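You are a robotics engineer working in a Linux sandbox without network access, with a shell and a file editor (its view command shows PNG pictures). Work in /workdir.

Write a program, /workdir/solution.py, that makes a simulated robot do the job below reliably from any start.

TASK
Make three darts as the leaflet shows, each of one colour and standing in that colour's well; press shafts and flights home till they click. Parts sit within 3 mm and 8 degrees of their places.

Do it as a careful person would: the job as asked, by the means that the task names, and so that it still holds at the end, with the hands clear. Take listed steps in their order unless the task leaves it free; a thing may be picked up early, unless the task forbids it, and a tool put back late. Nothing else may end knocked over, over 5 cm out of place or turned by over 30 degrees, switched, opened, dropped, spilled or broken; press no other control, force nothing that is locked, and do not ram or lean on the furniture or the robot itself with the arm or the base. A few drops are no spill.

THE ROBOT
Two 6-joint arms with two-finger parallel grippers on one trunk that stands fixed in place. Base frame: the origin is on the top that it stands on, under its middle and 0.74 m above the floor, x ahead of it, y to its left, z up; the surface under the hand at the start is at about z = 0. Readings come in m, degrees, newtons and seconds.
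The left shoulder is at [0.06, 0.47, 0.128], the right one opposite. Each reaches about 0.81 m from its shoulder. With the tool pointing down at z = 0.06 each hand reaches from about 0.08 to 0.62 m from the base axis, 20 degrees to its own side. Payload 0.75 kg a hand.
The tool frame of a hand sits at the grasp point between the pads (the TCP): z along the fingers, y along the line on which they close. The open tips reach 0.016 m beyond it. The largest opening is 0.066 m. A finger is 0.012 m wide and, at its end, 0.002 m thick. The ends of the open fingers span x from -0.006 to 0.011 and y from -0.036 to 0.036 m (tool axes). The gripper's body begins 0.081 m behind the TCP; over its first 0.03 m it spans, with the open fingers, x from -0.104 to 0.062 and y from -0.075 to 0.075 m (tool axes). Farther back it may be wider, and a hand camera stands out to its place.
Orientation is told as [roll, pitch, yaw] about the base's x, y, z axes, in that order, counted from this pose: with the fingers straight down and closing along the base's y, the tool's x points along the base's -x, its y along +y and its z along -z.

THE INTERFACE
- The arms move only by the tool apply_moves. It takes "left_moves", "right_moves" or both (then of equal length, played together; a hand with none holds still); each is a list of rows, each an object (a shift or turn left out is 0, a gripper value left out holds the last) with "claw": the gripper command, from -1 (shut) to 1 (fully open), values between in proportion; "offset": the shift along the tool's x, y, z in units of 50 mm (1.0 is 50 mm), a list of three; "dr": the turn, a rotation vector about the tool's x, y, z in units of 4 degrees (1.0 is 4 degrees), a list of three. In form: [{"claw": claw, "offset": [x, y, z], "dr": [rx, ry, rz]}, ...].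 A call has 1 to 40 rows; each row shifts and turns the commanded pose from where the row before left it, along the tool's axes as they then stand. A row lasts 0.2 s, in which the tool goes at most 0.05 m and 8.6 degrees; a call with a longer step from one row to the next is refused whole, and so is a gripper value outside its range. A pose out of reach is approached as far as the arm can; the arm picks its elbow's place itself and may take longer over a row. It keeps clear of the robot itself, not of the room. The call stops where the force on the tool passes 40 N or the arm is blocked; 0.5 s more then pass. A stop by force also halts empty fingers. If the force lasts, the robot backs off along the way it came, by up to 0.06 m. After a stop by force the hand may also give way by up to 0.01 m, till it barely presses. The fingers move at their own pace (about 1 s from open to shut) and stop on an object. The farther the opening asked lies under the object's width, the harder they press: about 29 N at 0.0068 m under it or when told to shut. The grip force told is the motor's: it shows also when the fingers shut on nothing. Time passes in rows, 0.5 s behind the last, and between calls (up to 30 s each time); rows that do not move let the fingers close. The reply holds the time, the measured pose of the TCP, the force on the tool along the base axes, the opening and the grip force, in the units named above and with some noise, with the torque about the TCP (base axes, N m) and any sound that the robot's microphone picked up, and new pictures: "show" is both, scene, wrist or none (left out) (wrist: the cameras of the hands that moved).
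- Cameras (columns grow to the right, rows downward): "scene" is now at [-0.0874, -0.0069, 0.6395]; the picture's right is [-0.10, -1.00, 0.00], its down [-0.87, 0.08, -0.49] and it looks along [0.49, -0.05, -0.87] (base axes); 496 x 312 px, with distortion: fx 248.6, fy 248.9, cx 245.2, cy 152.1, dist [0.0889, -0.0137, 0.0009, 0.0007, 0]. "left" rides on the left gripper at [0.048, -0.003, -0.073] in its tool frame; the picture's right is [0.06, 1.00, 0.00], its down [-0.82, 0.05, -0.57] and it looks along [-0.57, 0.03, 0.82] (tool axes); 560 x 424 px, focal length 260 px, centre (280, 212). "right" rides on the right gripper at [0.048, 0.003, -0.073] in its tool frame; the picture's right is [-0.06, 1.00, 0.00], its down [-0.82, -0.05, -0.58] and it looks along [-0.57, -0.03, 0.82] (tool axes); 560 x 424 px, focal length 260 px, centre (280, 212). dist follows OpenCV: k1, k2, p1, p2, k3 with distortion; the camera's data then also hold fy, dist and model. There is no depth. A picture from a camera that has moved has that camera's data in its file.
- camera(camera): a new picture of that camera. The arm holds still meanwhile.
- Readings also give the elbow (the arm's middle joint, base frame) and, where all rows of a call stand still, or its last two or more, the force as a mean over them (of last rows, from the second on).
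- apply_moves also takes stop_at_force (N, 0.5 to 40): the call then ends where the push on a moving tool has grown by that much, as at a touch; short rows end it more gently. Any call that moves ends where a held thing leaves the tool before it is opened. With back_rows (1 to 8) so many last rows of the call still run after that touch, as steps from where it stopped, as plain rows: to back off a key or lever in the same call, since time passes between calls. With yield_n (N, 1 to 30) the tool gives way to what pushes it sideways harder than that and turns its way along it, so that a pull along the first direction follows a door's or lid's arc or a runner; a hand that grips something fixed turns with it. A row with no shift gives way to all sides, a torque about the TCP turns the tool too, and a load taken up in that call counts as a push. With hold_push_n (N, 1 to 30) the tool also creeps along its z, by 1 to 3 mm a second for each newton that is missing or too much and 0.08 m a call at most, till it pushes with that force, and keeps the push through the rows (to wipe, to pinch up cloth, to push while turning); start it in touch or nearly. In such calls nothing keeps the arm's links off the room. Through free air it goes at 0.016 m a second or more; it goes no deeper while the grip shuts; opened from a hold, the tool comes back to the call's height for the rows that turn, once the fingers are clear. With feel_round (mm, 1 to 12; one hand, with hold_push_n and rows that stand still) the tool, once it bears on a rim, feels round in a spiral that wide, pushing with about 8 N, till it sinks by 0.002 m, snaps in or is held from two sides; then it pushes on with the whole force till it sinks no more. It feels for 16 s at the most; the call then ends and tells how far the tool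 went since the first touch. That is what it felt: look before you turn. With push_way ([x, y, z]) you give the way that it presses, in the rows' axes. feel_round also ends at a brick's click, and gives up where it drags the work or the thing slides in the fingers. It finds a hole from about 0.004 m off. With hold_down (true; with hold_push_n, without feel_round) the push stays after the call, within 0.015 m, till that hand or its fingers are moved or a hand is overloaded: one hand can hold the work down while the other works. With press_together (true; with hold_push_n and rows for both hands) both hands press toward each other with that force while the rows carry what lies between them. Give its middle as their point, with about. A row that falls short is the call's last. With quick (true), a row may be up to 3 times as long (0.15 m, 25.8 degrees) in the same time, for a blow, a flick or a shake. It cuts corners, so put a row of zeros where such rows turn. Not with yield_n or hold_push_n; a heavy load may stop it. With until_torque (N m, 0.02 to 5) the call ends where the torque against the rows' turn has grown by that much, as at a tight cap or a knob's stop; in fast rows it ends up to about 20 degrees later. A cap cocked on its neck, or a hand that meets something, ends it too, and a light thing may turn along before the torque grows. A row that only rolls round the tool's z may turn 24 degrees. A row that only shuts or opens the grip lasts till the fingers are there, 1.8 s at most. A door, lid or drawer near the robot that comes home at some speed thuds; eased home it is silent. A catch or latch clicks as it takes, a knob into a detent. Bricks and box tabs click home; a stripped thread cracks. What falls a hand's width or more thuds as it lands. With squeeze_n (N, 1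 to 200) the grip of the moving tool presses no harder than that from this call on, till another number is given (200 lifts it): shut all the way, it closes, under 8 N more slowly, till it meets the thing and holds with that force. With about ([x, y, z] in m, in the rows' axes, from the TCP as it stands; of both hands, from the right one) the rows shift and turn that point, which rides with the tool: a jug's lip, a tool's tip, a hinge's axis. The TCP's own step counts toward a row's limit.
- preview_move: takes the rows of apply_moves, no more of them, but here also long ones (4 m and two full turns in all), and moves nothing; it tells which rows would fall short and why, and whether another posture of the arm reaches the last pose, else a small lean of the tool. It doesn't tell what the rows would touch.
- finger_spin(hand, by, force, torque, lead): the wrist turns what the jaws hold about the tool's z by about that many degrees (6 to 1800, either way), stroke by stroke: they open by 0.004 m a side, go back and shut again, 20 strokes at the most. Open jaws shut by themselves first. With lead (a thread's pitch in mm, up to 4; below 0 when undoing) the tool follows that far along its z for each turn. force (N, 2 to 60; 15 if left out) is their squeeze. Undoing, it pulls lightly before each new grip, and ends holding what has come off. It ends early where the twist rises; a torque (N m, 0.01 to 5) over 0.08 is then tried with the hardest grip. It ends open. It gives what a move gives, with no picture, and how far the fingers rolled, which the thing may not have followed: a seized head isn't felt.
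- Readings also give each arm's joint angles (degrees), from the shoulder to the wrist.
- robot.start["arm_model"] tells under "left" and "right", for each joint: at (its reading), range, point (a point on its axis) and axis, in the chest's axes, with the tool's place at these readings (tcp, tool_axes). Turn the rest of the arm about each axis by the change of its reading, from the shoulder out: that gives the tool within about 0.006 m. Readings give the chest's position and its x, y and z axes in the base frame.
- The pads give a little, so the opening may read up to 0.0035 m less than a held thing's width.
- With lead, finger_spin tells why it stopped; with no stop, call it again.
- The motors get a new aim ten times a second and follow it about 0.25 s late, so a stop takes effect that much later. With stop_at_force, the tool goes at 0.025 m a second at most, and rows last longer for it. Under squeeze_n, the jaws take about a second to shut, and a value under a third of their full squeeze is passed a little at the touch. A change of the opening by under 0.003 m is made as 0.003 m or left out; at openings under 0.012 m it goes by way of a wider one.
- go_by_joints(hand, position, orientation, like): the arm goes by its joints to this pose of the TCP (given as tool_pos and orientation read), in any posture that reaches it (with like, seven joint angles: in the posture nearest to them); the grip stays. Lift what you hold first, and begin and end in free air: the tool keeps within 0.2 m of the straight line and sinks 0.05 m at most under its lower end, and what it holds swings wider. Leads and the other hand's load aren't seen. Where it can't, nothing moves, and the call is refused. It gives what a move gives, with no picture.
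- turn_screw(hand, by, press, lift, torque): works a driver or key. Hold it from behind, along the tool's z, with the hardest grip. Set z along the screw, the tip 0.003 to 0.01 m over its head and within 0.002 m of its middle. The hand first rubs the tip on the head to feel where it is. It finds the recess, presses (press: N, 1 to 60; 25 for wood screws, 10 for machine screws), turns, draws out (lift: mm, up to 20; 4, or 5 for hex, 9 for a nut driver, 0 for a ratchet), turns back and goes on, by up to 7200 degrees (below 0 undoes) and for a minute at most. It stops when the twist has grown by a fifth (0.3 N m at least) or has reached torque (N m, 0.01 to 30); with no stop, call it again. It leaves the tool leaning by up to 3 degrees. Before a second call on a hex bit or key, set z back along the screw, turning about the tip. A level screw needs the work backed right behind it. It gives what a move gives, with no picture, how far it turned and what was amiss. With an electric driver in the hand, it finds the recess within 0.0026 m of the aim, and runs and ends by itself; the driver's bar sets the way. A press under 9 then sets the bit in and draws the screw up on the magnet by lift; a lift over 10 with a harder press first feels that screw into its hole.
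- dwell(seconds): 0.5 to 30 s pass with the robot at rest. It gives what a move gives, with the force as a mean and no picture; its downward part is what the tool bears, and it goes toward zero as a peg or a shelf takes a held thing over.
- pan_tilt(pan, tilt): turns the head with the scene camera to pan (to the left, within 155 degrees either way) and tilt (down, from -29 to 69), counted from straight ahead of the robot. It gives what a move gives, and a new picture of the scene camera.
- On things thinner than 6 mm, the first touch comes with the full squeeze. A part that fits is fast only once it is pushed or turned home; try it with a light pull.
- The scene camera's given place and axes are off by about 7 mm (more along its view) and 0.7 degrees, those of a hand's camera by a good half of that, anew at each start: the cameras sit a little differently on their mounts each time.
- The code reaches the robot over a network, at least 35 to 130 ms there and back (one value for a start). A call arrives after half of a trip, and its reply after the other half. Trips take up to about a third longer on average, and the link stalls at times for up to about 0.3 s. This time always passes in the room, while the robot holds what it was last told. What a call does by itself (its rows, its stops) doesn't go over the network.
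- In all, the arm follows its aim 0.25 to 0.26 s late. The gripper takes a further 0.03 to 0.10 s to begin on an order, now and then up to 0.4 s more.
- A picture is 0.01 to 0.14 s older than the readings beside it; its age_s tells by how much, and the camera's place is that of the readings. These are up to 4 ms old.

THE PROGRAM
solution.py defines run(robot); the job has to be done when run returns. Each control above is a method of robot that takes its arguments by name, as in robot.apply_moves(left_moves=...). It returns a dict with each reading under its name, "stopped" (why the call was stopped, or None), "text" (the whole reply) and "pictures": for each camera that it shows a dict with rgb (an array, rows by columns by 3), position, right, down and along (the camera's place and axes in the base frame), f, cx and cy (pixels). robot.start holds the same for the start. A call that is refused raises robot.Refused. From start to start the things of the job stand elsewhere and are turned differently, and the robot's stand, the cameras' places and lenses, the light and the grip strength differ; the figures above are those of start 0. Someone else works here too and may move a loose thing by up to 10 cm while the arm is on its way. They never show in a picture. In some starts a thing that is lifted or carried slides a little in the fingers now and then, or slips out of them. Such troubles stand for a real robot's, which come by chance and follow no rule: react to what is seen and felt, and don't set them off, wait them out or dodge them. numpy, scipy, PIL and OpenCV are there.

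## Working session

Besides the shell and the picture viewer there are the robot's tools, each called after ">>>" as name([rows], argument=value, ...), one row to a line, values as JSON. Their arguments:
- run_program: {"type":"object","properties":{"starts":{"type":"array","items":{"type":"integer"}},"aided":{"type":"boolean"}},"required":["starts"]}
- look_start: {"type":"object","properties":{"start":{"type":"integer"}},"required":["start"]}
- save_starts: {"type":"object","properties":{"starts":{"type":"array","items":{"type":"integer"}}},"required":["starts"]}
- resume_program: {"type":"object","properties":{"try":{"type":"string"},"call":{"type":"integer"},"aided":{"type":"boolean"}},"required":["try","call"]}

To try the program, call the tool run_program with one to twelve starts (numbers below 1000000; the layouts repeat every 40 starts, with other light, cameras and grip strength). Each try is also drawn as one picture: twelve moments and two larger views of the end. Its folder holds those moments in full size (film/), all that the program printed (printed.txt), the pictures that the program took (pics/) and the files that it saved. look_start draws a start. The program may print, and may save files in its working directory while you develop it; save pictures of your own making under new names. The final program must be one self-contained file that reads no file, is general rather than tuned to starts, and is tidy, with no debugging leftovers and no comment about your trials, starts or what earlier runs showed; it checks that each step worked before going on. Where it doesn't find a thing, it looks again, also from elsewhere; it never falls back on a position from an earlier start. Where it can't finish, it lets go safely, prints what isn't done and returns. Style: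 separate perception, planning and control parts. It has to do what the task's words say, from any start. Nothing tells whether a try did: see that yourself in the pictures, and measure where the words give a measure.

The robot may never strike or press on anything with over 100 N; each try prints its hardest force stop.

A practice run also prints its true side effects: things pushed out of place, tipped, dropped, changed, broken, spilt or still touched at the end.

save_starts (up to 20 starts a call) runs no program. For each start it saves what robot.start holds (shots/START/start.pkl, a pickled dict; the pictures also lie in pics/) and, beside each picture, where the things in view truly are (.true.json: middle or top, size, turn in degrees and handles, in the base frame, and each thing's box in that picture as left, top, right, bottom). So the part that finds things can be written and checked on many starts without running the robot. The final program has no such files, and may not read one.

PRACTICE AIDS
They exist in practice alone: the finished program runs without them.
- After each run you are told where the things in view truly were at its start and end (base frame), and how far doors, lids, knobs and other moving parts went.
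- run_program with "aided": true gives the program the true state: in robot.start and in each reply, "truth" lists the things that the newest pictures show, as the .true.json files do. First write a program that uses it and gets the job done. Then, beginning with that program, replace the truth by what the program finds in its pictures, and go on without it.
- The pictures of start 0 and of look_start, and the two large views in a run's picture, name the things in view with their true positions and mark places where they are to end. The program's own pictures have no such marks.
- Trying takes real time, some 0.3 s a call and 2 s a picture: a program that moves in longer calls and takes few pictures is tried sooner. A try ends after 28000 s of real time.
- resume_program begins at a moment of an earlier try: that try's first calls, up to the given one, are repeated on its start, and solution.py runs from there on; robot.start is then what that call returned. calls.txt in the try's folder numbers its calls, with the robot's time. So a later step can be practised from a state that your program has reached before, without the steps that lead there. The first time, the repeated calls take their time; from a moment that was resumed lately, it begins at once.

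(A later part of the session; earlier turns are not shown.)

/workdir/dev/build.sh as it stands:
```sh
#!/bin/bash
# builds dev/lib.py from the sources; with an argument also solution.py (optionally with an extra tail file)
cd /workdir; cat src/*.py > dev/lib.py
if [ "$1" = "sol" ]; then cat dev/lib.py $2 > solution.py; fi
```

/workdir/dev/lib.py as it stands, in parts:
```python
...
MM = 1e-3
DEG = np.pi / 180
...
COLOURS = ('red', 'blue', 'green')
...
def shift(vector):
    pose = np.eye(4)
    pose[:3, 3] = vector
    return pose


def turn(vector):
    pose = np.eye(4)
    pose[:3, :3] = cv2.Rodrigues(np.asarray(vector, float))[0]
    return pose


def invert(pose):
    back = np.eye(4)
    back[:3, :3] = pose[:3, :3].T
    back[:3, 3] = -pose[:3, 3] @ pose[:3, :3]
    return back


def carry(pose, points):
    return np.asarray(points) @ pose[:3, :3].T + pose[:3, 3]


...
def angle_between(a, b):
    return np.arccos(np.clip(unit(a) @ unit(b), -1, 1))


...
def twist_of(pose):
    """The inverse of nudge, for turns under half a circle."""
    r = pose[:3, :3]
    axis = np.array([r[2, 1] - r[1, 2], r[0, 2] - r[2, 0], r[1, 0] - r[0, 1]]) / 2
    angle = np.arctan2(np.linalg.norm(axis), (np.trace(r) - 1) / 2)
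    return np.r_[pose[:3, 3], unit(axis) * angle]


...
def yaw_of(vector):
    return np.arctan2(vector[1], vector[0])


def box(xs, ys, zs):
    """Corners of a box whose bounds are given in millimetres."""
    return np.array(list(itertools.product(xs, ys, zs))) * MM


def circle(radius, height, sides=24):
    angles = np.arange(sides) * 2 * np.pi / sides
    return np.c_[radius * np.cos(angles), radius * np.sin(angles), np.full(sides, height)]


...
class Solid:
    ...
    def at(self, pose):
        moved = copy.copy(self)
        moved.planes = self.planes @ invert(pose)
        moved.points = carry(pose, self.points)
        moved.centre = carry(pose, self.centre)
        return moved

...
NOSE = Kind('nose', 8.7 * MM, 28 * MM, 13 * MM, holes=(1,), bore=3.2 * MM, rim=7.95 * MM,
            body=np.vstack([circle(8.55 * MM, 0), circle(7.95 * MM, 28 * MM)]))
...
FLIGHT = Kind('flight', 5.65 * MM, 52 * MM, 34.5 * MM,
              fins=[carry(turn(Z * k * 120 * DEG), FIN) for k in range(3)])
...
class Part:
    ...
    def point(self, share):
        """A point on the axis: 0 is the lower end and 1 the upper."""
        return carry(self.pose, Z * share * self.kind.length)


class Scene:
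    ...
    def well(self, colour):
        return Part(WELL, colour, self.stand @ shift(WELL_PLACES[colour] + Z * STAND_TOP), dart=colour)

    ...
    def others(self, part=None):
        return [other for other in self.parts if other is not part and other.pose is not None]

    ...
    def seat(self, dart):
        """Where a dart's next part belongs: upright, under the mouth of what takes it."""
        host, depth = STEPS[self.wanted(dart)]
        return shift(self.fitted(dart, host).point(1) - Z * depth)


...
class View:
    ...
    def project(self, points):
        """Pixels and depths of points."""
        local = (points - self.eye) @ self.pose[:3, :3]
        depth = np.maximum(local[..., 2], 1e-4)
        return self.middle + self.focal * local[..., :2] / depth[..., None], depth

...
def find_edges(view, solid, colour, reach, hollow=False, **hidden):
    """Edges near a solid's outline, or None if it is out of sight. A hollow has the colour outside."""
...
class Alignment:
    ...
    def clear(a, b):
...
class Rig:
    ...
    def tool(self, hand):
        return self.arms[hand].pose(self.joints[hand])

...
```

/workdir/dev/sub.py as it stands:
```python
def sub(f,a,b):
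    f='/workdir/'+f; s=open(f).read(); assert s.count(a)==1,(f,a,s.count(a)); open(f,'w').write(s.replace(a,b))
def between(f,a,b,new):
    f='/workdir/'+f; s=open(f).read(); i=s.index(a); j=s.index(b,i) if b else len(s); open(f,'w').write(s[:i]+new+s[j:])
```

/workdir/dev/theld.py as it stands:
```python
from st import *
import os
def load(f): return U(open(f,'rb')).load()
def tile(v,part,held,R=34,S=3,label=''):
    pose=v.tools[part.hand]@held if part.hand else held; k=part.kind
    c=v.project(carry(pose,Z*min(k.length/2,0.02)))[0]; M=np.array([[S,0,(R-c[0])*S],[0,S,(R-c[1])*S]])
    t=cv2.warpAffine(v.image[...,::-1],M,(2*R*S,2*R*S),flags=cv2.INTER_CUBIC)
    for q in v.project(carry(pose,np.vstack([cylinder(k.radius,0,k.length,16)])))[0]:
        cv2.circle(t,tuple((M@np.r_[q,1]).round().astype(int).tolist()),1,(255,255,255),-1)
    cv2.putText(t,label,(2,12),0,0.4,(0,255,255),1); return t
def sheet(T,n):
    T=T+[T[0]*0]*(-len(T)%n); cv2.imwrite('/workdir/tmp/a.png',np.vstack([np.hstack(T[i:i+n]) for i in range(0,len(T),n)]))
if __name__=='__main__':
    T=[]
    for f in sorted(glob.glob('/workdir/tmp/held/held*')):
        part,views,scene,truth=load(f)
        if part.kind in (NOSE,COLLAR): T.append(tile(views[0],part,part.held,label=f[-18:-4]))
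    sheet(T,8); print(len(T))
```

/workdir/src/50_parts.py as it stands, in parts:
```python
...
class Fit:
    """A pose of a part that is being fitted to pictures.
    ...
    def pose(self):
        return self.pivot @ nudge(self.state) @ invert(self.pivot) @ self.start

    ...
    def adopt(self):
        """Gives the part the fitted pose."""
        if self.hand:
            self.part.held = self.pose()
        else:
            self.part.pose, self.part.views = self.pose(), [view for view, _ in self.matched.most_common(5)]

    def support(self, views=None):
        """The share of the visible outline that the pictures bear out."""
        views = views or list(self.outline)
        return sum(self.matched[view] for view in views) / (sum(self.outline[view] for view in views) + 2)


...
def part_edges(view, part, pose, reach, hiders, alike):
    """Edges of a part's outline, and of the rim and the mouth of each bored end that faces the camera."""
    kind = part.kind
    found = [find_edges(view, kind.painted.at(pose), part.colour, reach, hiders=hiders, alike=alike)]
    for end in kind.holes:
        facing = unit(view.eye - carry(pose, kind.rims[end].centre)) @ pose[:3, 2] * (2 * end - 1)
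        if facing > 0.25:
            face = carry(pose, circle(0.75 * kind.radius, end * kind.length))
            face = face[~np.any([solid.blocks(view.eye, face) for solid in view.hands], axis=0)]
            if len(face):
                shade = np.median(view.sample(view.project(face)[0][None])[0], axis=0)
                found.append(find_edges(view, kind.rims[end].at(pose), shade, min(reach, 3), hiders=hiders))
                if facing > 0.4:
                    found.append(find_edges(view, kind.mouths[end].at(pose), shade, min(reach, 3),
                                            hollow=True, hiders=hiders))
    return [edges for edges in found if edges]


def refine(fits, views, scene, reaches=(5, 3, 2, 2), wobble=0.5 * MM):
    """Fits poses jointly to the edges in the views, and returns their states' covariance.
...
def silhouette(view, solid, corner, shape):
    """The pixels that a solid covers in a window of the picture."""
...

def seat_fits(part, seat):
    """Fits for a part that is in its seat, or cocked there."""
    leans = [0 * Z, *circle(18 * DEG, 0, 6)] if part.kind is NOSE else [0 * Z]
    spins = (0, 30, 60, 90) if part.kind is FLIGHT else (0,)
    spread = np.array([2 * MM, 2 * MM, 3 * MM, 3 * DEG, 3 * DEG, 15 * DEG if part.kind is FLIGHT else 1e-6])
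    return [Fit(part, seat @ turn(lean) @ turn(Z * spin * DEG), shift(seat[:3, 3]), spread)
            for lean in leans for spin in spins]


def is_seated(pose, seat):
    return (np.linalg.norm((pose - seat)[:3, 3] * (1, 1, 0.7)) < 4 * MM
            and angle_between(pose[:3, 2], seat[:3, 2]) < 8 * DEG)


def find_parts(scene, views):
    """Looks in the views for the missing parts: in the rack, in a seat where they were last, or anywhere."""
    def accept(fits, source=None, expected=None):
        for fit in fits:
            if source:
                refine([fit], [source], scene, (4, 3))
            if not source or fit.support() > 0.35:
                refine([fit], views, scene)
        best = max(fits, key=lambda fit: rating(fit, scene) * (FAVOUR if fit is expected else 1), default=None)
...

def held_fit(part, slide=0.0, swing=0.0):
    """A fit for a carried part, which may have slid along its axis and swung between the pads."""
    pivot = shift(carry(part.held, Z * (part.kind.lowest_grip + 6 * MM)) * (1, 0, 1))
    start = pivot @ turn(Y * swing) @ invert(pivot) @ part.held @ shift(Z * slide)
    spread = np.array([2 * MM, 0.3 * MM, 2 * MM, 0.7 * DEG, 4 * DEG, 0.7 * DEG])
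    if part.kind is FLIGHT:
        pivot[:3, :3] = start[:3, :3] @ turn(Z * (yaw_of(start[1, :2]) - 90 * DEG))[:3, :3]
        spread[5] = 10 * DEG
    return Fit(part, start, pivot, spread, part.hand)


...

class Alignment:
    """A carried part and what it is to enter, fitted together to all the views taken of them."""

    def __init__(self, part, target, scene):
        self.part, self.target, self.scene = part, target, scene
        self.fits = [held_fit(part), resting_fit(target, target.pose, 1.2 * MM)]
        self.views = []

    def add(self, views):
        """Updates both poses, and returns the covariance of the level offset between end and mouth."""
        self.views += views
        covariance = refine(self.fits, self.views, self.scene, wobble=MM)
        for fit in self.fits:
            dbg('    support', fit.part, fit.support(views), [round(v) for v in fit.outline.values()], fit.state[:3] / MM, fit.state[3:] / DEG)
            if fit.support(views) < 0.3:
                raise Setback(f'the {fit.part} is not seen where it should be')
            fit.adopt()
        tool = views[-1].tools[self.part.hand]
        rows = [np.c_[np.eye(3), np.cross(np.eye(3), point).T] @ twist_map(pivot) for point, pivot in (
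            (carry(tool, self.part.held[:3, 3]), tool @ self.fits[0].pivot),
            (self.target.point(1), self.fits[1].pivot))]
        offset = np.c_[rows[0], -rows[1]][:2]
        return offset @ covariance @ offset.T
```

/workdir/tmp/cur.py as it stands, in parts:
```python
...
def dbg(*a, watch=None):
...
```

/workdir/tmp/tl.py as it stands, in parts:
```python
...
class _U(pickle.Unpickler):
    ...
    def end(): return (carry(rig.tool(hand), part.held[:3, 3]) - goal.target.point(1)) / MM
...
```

View /workdir/tmp/a.png

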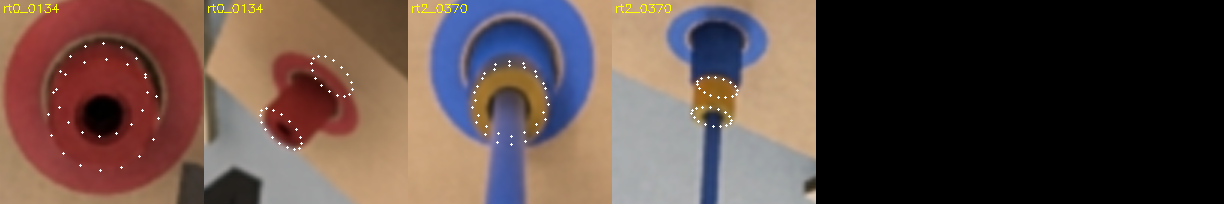

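```bash
cd /workdir; cat > tmp/e.py <<'E'
from sub import *
f='src/50_parts.py'
sub(f,'''                found.append(find_edges(view, kind.rims[end].at(pose), shade, min(reach, 3), hiders=hiders))
''','''                found.append(find_edges(view, kind.rims[end].at(pose), shade, min(reach, 3),
                                        hiders=hiders, alike=alike))
''')
between(f,'def seat_fits(','def find_parts','''def seat_fits(part, seat):
    """Fits for a part that is in its seat or, if it is a nose, cocked there."""
    leans = [0 * Z, *circle(18 * DEG, 0, 6)] if part.kind is NOSE else [0 * Z]
    spins = (0, 30, 60, 90) if part.kind is FLIGHT else (0,)
    lean = (3 if part.kind is NOSE else 1) * DEG
    spread = np.array([2 * MM, 2 * MM, 3 * MM, lean, lean, 15 * DEG if part.kind is FLIGHT else 1e-6])
    return [Fit(part, seat @ turn(lean) @ turn(Z * spin * DEG), shift(seat[:3, 3]), spread)
            for lean in leans for spin in spins]


def is_seated(pose, seat):
    return (np.linalg.norm((pose - seat)[:3, 3] * (1, 1, 0.7)) < 4 * MM
            and angle_between(pose[:3, 2], Z) < 9 * DEG)


''')
between(f,'def held_fit(','class Alignment','''def grip_pivot(part):
    """The point where the pads hold a carried part, in the tool's frame."""
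    return shift(carry(part.held, Z * (part.kind.lowest_grip + 6 * MM)) * (1, 0, 1))


def slipped(part, slide, swing, spin):
    """A carried part's pose in the tool's frame after sliding, swinging and rolling between the pads."""
    pivot = grip_pivot(part)
    return shift(slide) @ pivot @ turn(Y * swing) @ invert(pivot) @ part.held @ turn(Z * spin)


def held_fit(part, held):
    """A fit for a carried part that sits about so in the tool's frame."""
    pivot = shift(carry(held @ invert(part.held), grip_pivot(part)[:3, 3]))
    spread = np.array([2 * MM, 0.3 * MM, 2 * MM, 0.7 * DEG, 4 * DEG, 0.7 * DEG])
    if part.kind is FLIGHT:
        pivot[:3, :3] = held[:3, :3] @ turn(Z * (yaw_of(held[1, :2]) - 90 * DEG))[:3, :3]
        spread[5] = 10 * DEG
    return Fit(part, held, pivot, spread, part.hand)


class Patch:
    """Where a view surely shows a carried part's colour near the fingers, and where it surely does not."""

    def __init__(self, view, part, scene):
        self.view, self.part, self.tool = view, part, view.tools[part.hand]
        solid = part.kind.solid.at(self.tool @ part.held)
        pixels, depth = view.project(solid.points)
        margin = 15 * MM * view.focal / depth.mean()
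        self.corner, end = np.clip([pixels.min(0) - margin, pixels.max(0) + margin], 0, view.size).astype(int)
        window = tuple(map(slice, self.corner[::-1], end[::-1]))
        rgb, coloured = view.image[window], view.mask(part.colour)[window]
        self.shape = coloured.shape
        alike = [other for other in scene.others() + [scene.well(dart) for dart in COLOURS]
                 if other.colour == part.colour]
        nearer = [other for other in scene.others() if view.project(other.point(1))[1] < depth.max()]
        self.sure = coloured & ~self.cover([other.solid() for other in alike], 3)
        self.never = (~coloured & (rgb.max(2) > 60) & (rgb.max(2) < 245)
                      & ~self.cover(view.hands + [other.solid() for other in nearer], 2))

    def cover(self, solids, widening):
        mask = np.zeros(self.shape, np.uint8)
        for solid in solids:
            if mask.size and (self.view.project(solid.points)[1] > 2 * MM).all():
                mask |= silhouette(self.view, solid, self.corner, self.shape)
        return cv2.dilate(mask, None, iterations=widening) > 0 if mask.size else mask > 0

    def misfit(self, held):
        """The pixels that speak against a pose in the tool's frame, as a share of those that it covers."""
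        if not self.sure.size:
            return 0.0
        covered = silhouette(self.view, self.part.kind.painted.at(self.tool @ held), self.corner, self.shape)
        return np.where(covered, self.never, self.sure).sum() / (covered.sum() + 50)


def measure_held(part, views, scene):
    """Updates how a part sits in the fingers, and tells whether the views show it there."""
    def fitted(held):
        fit = held_fit(part, held)
        refine([fit], views, scene, (7, 4, 3, 2))
        return fit

    def doubt(held):
        change = twist_of(invert(grip_pivot(part)) @ held @ invert(part.held) @ grip_pivot(part))
        return (sum(patch.misfit(held) for patch in patches)
                + np.linalg.norm(change[:3]) / (200 * MM) + abs(change[4]) / (400 * DEG))

    patches = [Patch(view, part, scene) for view in views]
    fits = [fitted(part.held)]
    dbg('    held first', fits[0].support(), doubt(fits[0].pose()))
    if fits[0].support() - doubt(fits[0].pose()) < GOOD_HELD:
        slides = box(range(-9, 10, 3), (0,), range(-9, 10, 3))
        for swing in np.arange(-36, 37, 9) * DEG:
            fits.append(fitted(min((slipped(part, slide, swing, spin * DEG) for slide in slides
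                                    for spin in ((0, 30, 60, 90) if part.kind is FLIGHT else (0,))), key=doubt)))
    best = max(fits, key=lambda fit: fit.support() - doubt(fit.pose()))
    dbg('    held best', best.support(), doubt(best.pose()), len(fits))
    if best.support() > 0.45:
        best.adopt()
    return best.support() > 0.45


GOOD_HELD = 0.6


''')
sub(f,"[held_fit(part), resting_fit","[held_fit(part, part.held), resting_fit")
E
dev/py tmp/e.py; dev/build.sh; cat > dev/theld2.py <<'E'
from theld import *
kinds=[getattr(lib,k) for k in sys.argv[1].split(',')]; E=[]; out=[]
lib.dbg=lambda *a,**k: out.append(a)
for f in sorted(glob.glob('/workdir/tmp/held/held*')):
    part,views,scene,truth=load(f)
    if part.kind.name not in [k.name for k in kinds] or any(s in f for s in ('start0_041','start0_0207','start3_0266')): continue
    h0=part.held.copy(); tool=views[0].tools[part.hand]
    T=[t for t in truth if part.kind.name in t['name'] and part.colour in t['name']]
    T=min(T,key=lambda t:np.linalg.norm(np.array(t['centre'])-tool[:3,3]))['tilt'] if T else -1
    t0=time.time(); out.clear(); ok=measure_held(part,views,scene); ref=part.held
    print(f[-18:-4],part.kind.name[0],'first %.2f %.2f best %.2f %.2f n%d'%(out[0][1:]+out[1][1:]),'tilt %.1f/%d'%(angle_between((tool@ref)[:3,2],Z)/DEG,min(T,180-T)),(carry(ref,Z*part.kind.lowest_grip)-carry(h0,Z*part.kind.lowest_grip))/MM,'%.1fs'%(time.time()-t0),end=' |')
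    if len(sys.argv)>2:
      for sw,sx,sz in ((7,0,0),(-7,0,0),(14,0,0),(-25,0,0),(0,0,6),(0,-6,0),(10,4,-4)):
        part.held=ref; part.held=slipped(part,np.array([sx,0,sz])*MM,sw*DEG,0)
        ok=measure_held(part,views,scene)
        e=(abs(twist_of(part.held@invert(ref))[4]/DEG),np.linalg.norm((part.held-ref)[:3,3])/MM); E.append(e)
        print(' %.0f/%.1f%s'%(e+('' if ok else '!',)),end='')
    print()
if E: E=np.array(E); print('rms swing %.1f, >4deg %.2f, >1.5mm %.2f'%(np.sqrt((E[:,0]**2).mean()),(E[:,0]>4).mean(),(E[:,1]>1.5).mean()))
E
(dev/py dev/theld2.py COLLAR,FLIGHT > tmp/o1 2>&1 & dev/py dev/theld2.py NOSE,SHAFT > tmp/o2 2>&1; wait; cat tmp/o1; awk '{print}' tmp/o2 | cut -c1-110)
```

```text
24_start7_0240 c first 0.85 0.13 best 0.85 0.13 n1 tilt 1.6/0 [-0.2  0.  -2.3] 0.0s |
24_start7_0273 c first 0.80 0.16 best 0.80 0.16 n1 tilt 2.5/0 [ 2.9 -0.1 -3.6] 0.0s |
24_start7_0308 c first 0.90 0.19 best 0.90 0.19 n1 tilt 3.2/4 [-0.8  0.  -1.6] 0.0s |
24_start7_0337 f first 0.68 0.28 best 0.68 0.28 n10 tilt 2.5/2 [ 0.6 -0.4 -1.7] 0.7s |
26_start0_0345 c first 0.82 0.25 best 0.83 0.26 n10 tilt 9.3/6 [ 1.5  0.3 -4.4] 0.3s |
26_start0_0380 c first 0.87 0.15 best 0.87 0.15 n1 tilt 8.9/6 [ 0.4  0.3 -0.9] 0.0s |
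26_start0_0517 c first 0.81 0.14 best 0.81 0.14 n1 tilt 4.3/3 [ 0.1 -0.  -2.1] 0.0s |
26_start0_0550 f first 0.66 0.22 best 0.66 0.22 n10 tilt 4.2/7 [ 2.6 -0.  -2.9] 0.8s |
26_start0_0577 f first 0.84 0.29 best 0.87 0.28 n10 tilt 3.2/3 [ 1.2 -0.1 -2. ] 0.7s |
26_start0_0630 f first 0.69 0.25 best 0.73 0.25 n10 tilt 0.6/2 [ 2.2 -0.2 -0.7] 0.8s |
26_start2_0255 c first 0.94 0.11 best 0.94 0.11 n1 tilt 6.6/3 [-1.3  0.1 -0.2] 0.0s |
26_start2_0285 c first 0.78 0.19 best 0.78 0.19 n10 tilt 0.5/2 [ 1.   0.3 -2.1] 0.3s |
26_start2_0290 c first 0.64 0.17 best 0.68 0.19 n10 tilt 5.8/10 [ 3.1 -0.  -2.5] 0.3s |
26_start3_0433 c first 0.78 0.40 best 0.77 0.40 n10 tilt 1.6/2 [-1.4  0.4 -1.6] 0.3s |
26_start3_0471 c first 0.67 0.25 best 0.81 0.25 n10 tilt 7.3/1 [ 1.   0.1 -0.1] 0.3s |
26_start6_0607 c first 0.86 0.14 best 0.86 0.14 n1 tilt 6.1/3 [ 0.4  0.1 -0.5] 0.0s |
26_start6_0653 c first 0.78 0.08 best 0.78 0.08 n1 tilt 2.7/1 [ 0.2  0.  -2. ] 0.0s |
26_start6_0694 f first 0.81 0.19 best 0.81 0.19 n1 tilt 1.1/1 [ 0.1  0.  -0.8] 0.0s |
26_start6_0750 f first 0.76 0.18 best 0.77 0.19 n10 tilt 2.1/3 [-3.6  0.2 -4.9] 0.7s |
27_start2_0308 c first 0.79 0.11 best 0.79 0.11 n1 tilt 0.9/1 [ 0.3 -0.2 -1.1] 0.0s |
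27_start2_0345 c first 0.67 0.25 best 0.68 0.24 n10 tilt 1.7/1 [-0.5  0.5 -1.7] 0.3s |
27_start2_0387 c first 0.77 0.19 best 0.86 0.22 n10 tilt 3.8/1 [ 1.8  0.2 -4.2] 0.3s |
27_start3_0328 c first 0.88 0.14 best 0.88 0.14 n1 tilt 2.6/1 [-0.5  0.  -0. ] 0.0s |
27_start3_0357 c first 0.82 0.21 best 0.82 0.21 n1 tilt 6.0/0 [ 0.6 -0.1  0.6] 0.0s |
27_start3_0364 c first 0.80 0.18 best 0.80 0.18 n1 tilt 0.5/6 [ 0.3 -0.1 -0.3] 0.0s |
27_start3_0397 c first 0.61 0.18 best 0.64 0.20 n10 tilt 18.6/1 [ 0.7  0.  -2.9] 0.3s |
27_start3_0440 f first 0.41 0.42 best 0.83 0.31 n10 tilt 7.9/8 [3.4 0.5 9.9] 0.7s |
27_start3_0445 f first 0.61 0.40 best 0.84 0.31 n10 tilt 16.0/17 [0.9 0.5 8.9] 0.7s |
27_start3_0454 f first 0.49 0.48 best 0.48 0.43 n10 tilt 5.1/30 [ 4.8 -0.   5.4] 0.7s |
27_start5_0295 c first 0.95 0.17 best 0.95 0.17 n1 tilt 4.5/2 [ 1.3 -0.4 -3.1] 0.0s |
27_start5_0333 c first 0.77 0.23 best 0.77 0.22 n10 tilt 2.4/1 [ 0.7 -0.4 -3.8] 0.3s |
27_start5_0375 c first 0.84 0.12 best 0.84 0.12 n1 tilt 0.6/1 [-0.4 -0.1  0.5] 0.0s |
27_start5_0380 c first 0.61 0.38 best 0.78 0.38 n10 tilt 28.8/40 [-0.   0.   3.3] 0.3s |
27_start5_0408 c first 0.47 0.38 best 0.78 0.37 n10 tilt 31.9/32 [-1.9  0.   0.2] 0.3s |
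27_start5_0415 c first 0.66 0.13 best 0.87 0.13 n10 tilt 0.8/1 [-0.1  0.   0.1] 0.3s |
27_start6_0286 c first 0.88 0.12 best 0.88 0.12 n1 tilt 2.2/1 [-0.7  0.2  0.3] 0.0s |
27_start6_0321 c first 0.48 0.17 best 0.53 0.18 n10 tilt 3.4/1 [-1.4  0.1 -0.5] 0.3s |
27_start6_0375 c first 0.89 0.22 best 0.89 0.22 n1 tilt 0.4/1 [ 1.2  0.1 -1.3] 0.0s |
27_start6_0405 f first 0.84 0.19 best 0.84 0.19 n1 tilt 1.5/0 [ 1.6  0.1 -0.5] 0.0s |
27_start6_0444 f first 0.59 0.22 best 0.66 0.25 n10 tilt 8.0/4 [ 2.4 -0.4 -4.4] 0.8s |
27_start6_0492 f first 0.78 0.24 best 0.77 0.22 n10 tilt 2.1/1 [ 1.2 -0.3 -1.9] 0.8s |
24_start7_0067 n first 0.82 0.15 best 0.82 0.15 n1 tilt 0.9/0 [-0.6 -0.1  0.2] 0.1s |
24_start7_0093 n first 0.83 0.30 best 0.86 0.31 n10 tilt 6.3/3 [ 0.  -0.2 -0.7] 0.3s |
24_start7_0125 n first 0.69 0.11 best 0.69 0.11 n10 tilt 1.9/1 [-0.3 -0.   0.2] 0.3s |
24_start7_0151 s first 0.86 0.58 best 0.86 0.58 n10 tilt 1.1/1 [-2.1  0.  -2.4] 0.3s |
24_start7_0181 s first 0.86 0.48 best 0.86 0.48 n10 tilt 1.3/1 [-1.5 -0.  -2.3] 0.3s |
24_start7_0211 s first 0.93 0.44 best 0.93 0.44 n10 tilt 2.2/2 [-0.9  0.  -1.9] 0.2s |
26_start0_0068 n first 0.68 0.21 best 0.77 0.23 n10 tilt 5.8/1 [-3.1  0.1  0.2] 0.3s |
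26_start0_0095 n first 0.76 0.17 best 0.78 0.15 n10 tilt 2.3/1 [-0.  -0.1 -2.4] 0.3s |
26_start0_0120 n first 0.81 0.12 best 0.81 0.12 n1 tilt 0.5/2 [ 0.3 -0.1 -2.4] 0.0s |
26_start0_0202 n first 0.63 0.17 best 0.66 0.15 n10 tilt 13.2/10 [-1.8  0.1 -2.3] 0.3s |
26_start0_0238 s first 0.92 0.23 best 0.92 0.23 n1 tilt 3.2/3 [-2.3  0.1 -1.7] 0.0s |
26_start0_0273 s first 0.83 0.25 best 0.85 0.26 n10 tilt 3.3/3 [-1.3  0.1 -3.2] 0.3s |
26_start0_0310 s first 0.97 0.39 best 0.97 0.39 n10 tilt 0.2/0 [-1.1  0.  -3.7] 0.3s |
26_start2_0067 n first 0.65 0.14 best 0.69 0.14 n10 tilt 1.0/2 [ 0.4  0.  -0.4] 0.3s |
26_start2_0079 n first 0.73 0.16 best 0.75 0.15 n10 tilt 0.3/3 [-0.4  0.   0.2] 0.3s |
26_start2_0106 n first 0.88 0.15 best 0.88 0.15 n1 tilt 3.4/4 [-0.1 -0.1  0. ] 0.0s |
26_start2_0136 n first 0.70 0.11 best 0.82 0.15 n10 tilt 3.7/1 [-0.8 -0.1 -1.3] 0.3s |
26_start2_0162 s first 0.83 0.46 best 0.83 0.46 n10 tilt 0.8/1 [ 0.9  0.3 -3.7] 0.2s |
26_start2_0197 s first 0.82 0.28 best 0.82 0.28 n10 tilt 1.2/1 [ 0.9  0.1 -2.8] 0.2s |
26_start2_0224 s first 0.96 0.33 best 0.96 0.33 n1 tilt 0.4/0 [-0.7  0.2 -2.1] 0.0s |
26_start3_0070 n first 0.84 0.23 best 0.84 0.23 n1 tilt 6.3/4 [1.4 0.1 1. ] 0.0s |
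26_start3_0259 n first 0.81 0.19 best 0.81 0.19 n1 tilt 8.0/7 [-0.1  0.2 -2.2] 0.0s |
26_start3_0289 n first 0.87 0.23 best 0.87 0.23 n1 tilt 3.5/0 [ 1.  -0.2 -2.8] 0.0s |
26_start3_0314 n first 0.83 0.13 best 0.83 0.13 n1 tilt 1.0/1 [ 1.  -0.2 -1.8] 0.0s |
26_start3_0345 s first 0.85 0.50 best 0.86 0.48 n10 tilt 1.2/1 [-1.8  0.2 -3.1] 0.3s |
26_start3_0375 s first 0.89 0.46 best 0.89 0.46 n10 tilt 1.2/1 [-1.1  0.1 -1.8] 0.3s |
26_start3_0402 s first 0.92 0.40 best 0.92 0.40 n10 tilt 1.4/1 [ 0.4  0.1 -2.5] 0.3s |
26_start6_0068 n first 0.85 0.14 best 0.85 0.14 n1 tilt 1.8/3 [-0.4  0.2 -0.1] 0.0s |
26_start6_0501 n first 0.77 0.15 best 0.77 0.15 n1 tilt 2.4/1 [ 0.6 -0.  -1.5] 0.0s |
26_start6_0528 s first 0.82 0.53 best 0.82 0.53 n10 tilt 4.5/4 [-1.  -0.1 -2.8] 0.2s |
26_start6_0575 s first 0.96 0.45 best 0.96 0.45 n10 tilt 0.8/1 [-1.8 -0.2 -1.6] 0.2s |
27_start2_0069 n first 0.74 0.25 best 0.74 0.25 n10 tilt 0.4/0 [ 2.4  0.4 -0.4] 0.3s |
27_start2_0084 n first 0.76 0.18 best 0.78 0.15 n10 tilt 1.0/2 [ 0.4  0.3 -1.4] 0.3s |
27_start2_0138 n first 0.86 0.19 best 0.86 0.19 n1 tilt 1.9/1 [-0.4 -0.2 -0.3] 0.0s |
27_start2_0164 n first 0.66 0.18 best 0.75 0.17 n10 tilt 2.6/1 [-0.  -0.1 -1.8] 0.3s |
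27_start2_0179 n first 0.71 0.27 best 0.73 0.24 n10 tilt 1.5/0 [-1.  -0.1  0.4] 0.3s |
27_start2_0211 s first 0.88 0.20 best 0.88 0.20 n1 tilt 1.2/1 [ 0.3  0.1 -2. ] 0.0s |
27_start2_0241 s first 0.83 0.29 best 0.83 0.29 n10 tilt 1.5/1 [ 0.2  0.1 -1.6] 0.3s |
27_start2_0276 s first 0.86 0.27 best 0.86 0.27 n10 tilt 0.3/1 [-1.4  0.2 -1.9] 0.3s |
27_start3_0091 n first 0.87 0.19 best 0.87 0.19 n1 tilt 2.8/3 [ 1.9  0.  -1.9] 0.0s |
27_start3_0115 n first 0.95 0.20 best 0.95 0.20 n1 tilt 4.5/0 [ 0.9 -0.2 -3.7] 0.0s |
27_start3_0153 n first 0.85 0.24 best 0.85 0.24 n1 tilt 2.7/0 [ 0.9 -0.2 -2.3] 0.0s |
27_start3_0180 n first 0.75 0.15 best 0.75 0.15 n1 tilt 1.6/1 [-0.4 -0.  -2. ] 0.0s |
27_start3_0212 n first 0.74 0.10 best 0.74 0.10 n1 tilt 0.7/1 [ 0.7 -0.1 -1.8] 0.0s |
27_start3_0238 s first 0.86 0.24 best 0.86 0.24 n1 tilt 0.3/0 [-2.4  0.  -1.8] 0.0s |
27_start3_0268 s first 0.88 0.48 best 0.90 0.46 n10 tilt 0.9/1 [-2.3  0.  -4.3] 0.3s |
27_start3_0296 s first 0.96 0.40 best 0.97 0.38 n10 tilt 0.5/0 [-1.2 -0.  -4.9] 0.3s |
27_start5_0090 n first 0.81 0.16 best 0.81 0.16 n1 tilt 0.5/0 [ 1.1 -0.1  1.5] 0.0s |
27_start5_0118 n first 0.93 0.05 best 0.93 0.05 n1 tilt 1.9/1 [-0.7 -0.1 -0.4] 0.0s |
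27_start5_0146 n first 0.82 0.09 best 0.82 0.09 n1 tilt 1.3/1 [ 0.7  0.1 -1.3] 0.0s |
27_start5_0160 n first 0.83 0.06 best 0.83 0.06 n1 tilt 3.7/1 [ 1.1 -0.  -1.6] 0.0s |
27_start5_0188 s first 0.89 0.21 best 0.89 0.21 n1 tilt 0.4/0 [-0.1  0.2 -0.9] 0.0s |
27_start5_0227 s first 0.76 0.26 best 0.77 0.27 n10 tilt 1.4/1 [ 0.5  0.1 -1.1] 0.2s |
27_start5_0262 s first 0.95 0.40 best 0.96 0.41 n10 tilt 0.8/1 [-0.2  0.1 -0.2] 0.2s |
27_start6_0078 n first 0.86 0.19 best 0.86 0.19 n1 tilt 1.1/2 [-1.1  0.3 -0.3] 0.0s |
27_start6_0130 n first 0.84 0.26 best 0.84 0.26 n10 tilt 4.2/3 [ 0.7 -0.1  0.5] 0.3s |
27_start6_0157 n first 0.79 0.09 best 0.79 0.09 n1 tilt 2.6/1 [ 0.5  0.1 -1.9] 0.0s |
27_start6_0189 s first 0.97 0.39 best 0.96 0.38 n10 tilt 0.5/0 [-2.1 -0.1 -2.5] 0.3s |
27_start6_0228 s first 0.83 0.52 best 0.84 0.52 n10 tilt 1.2/1 [-2.4 -0.1 -1.6] 0.3s |
27_start6_0258 s first 0.93 0.49 best 0.93 0.49 n10 tilt 0.9/1 [-0.6 -0.1 -2.6] 0.2s |
```

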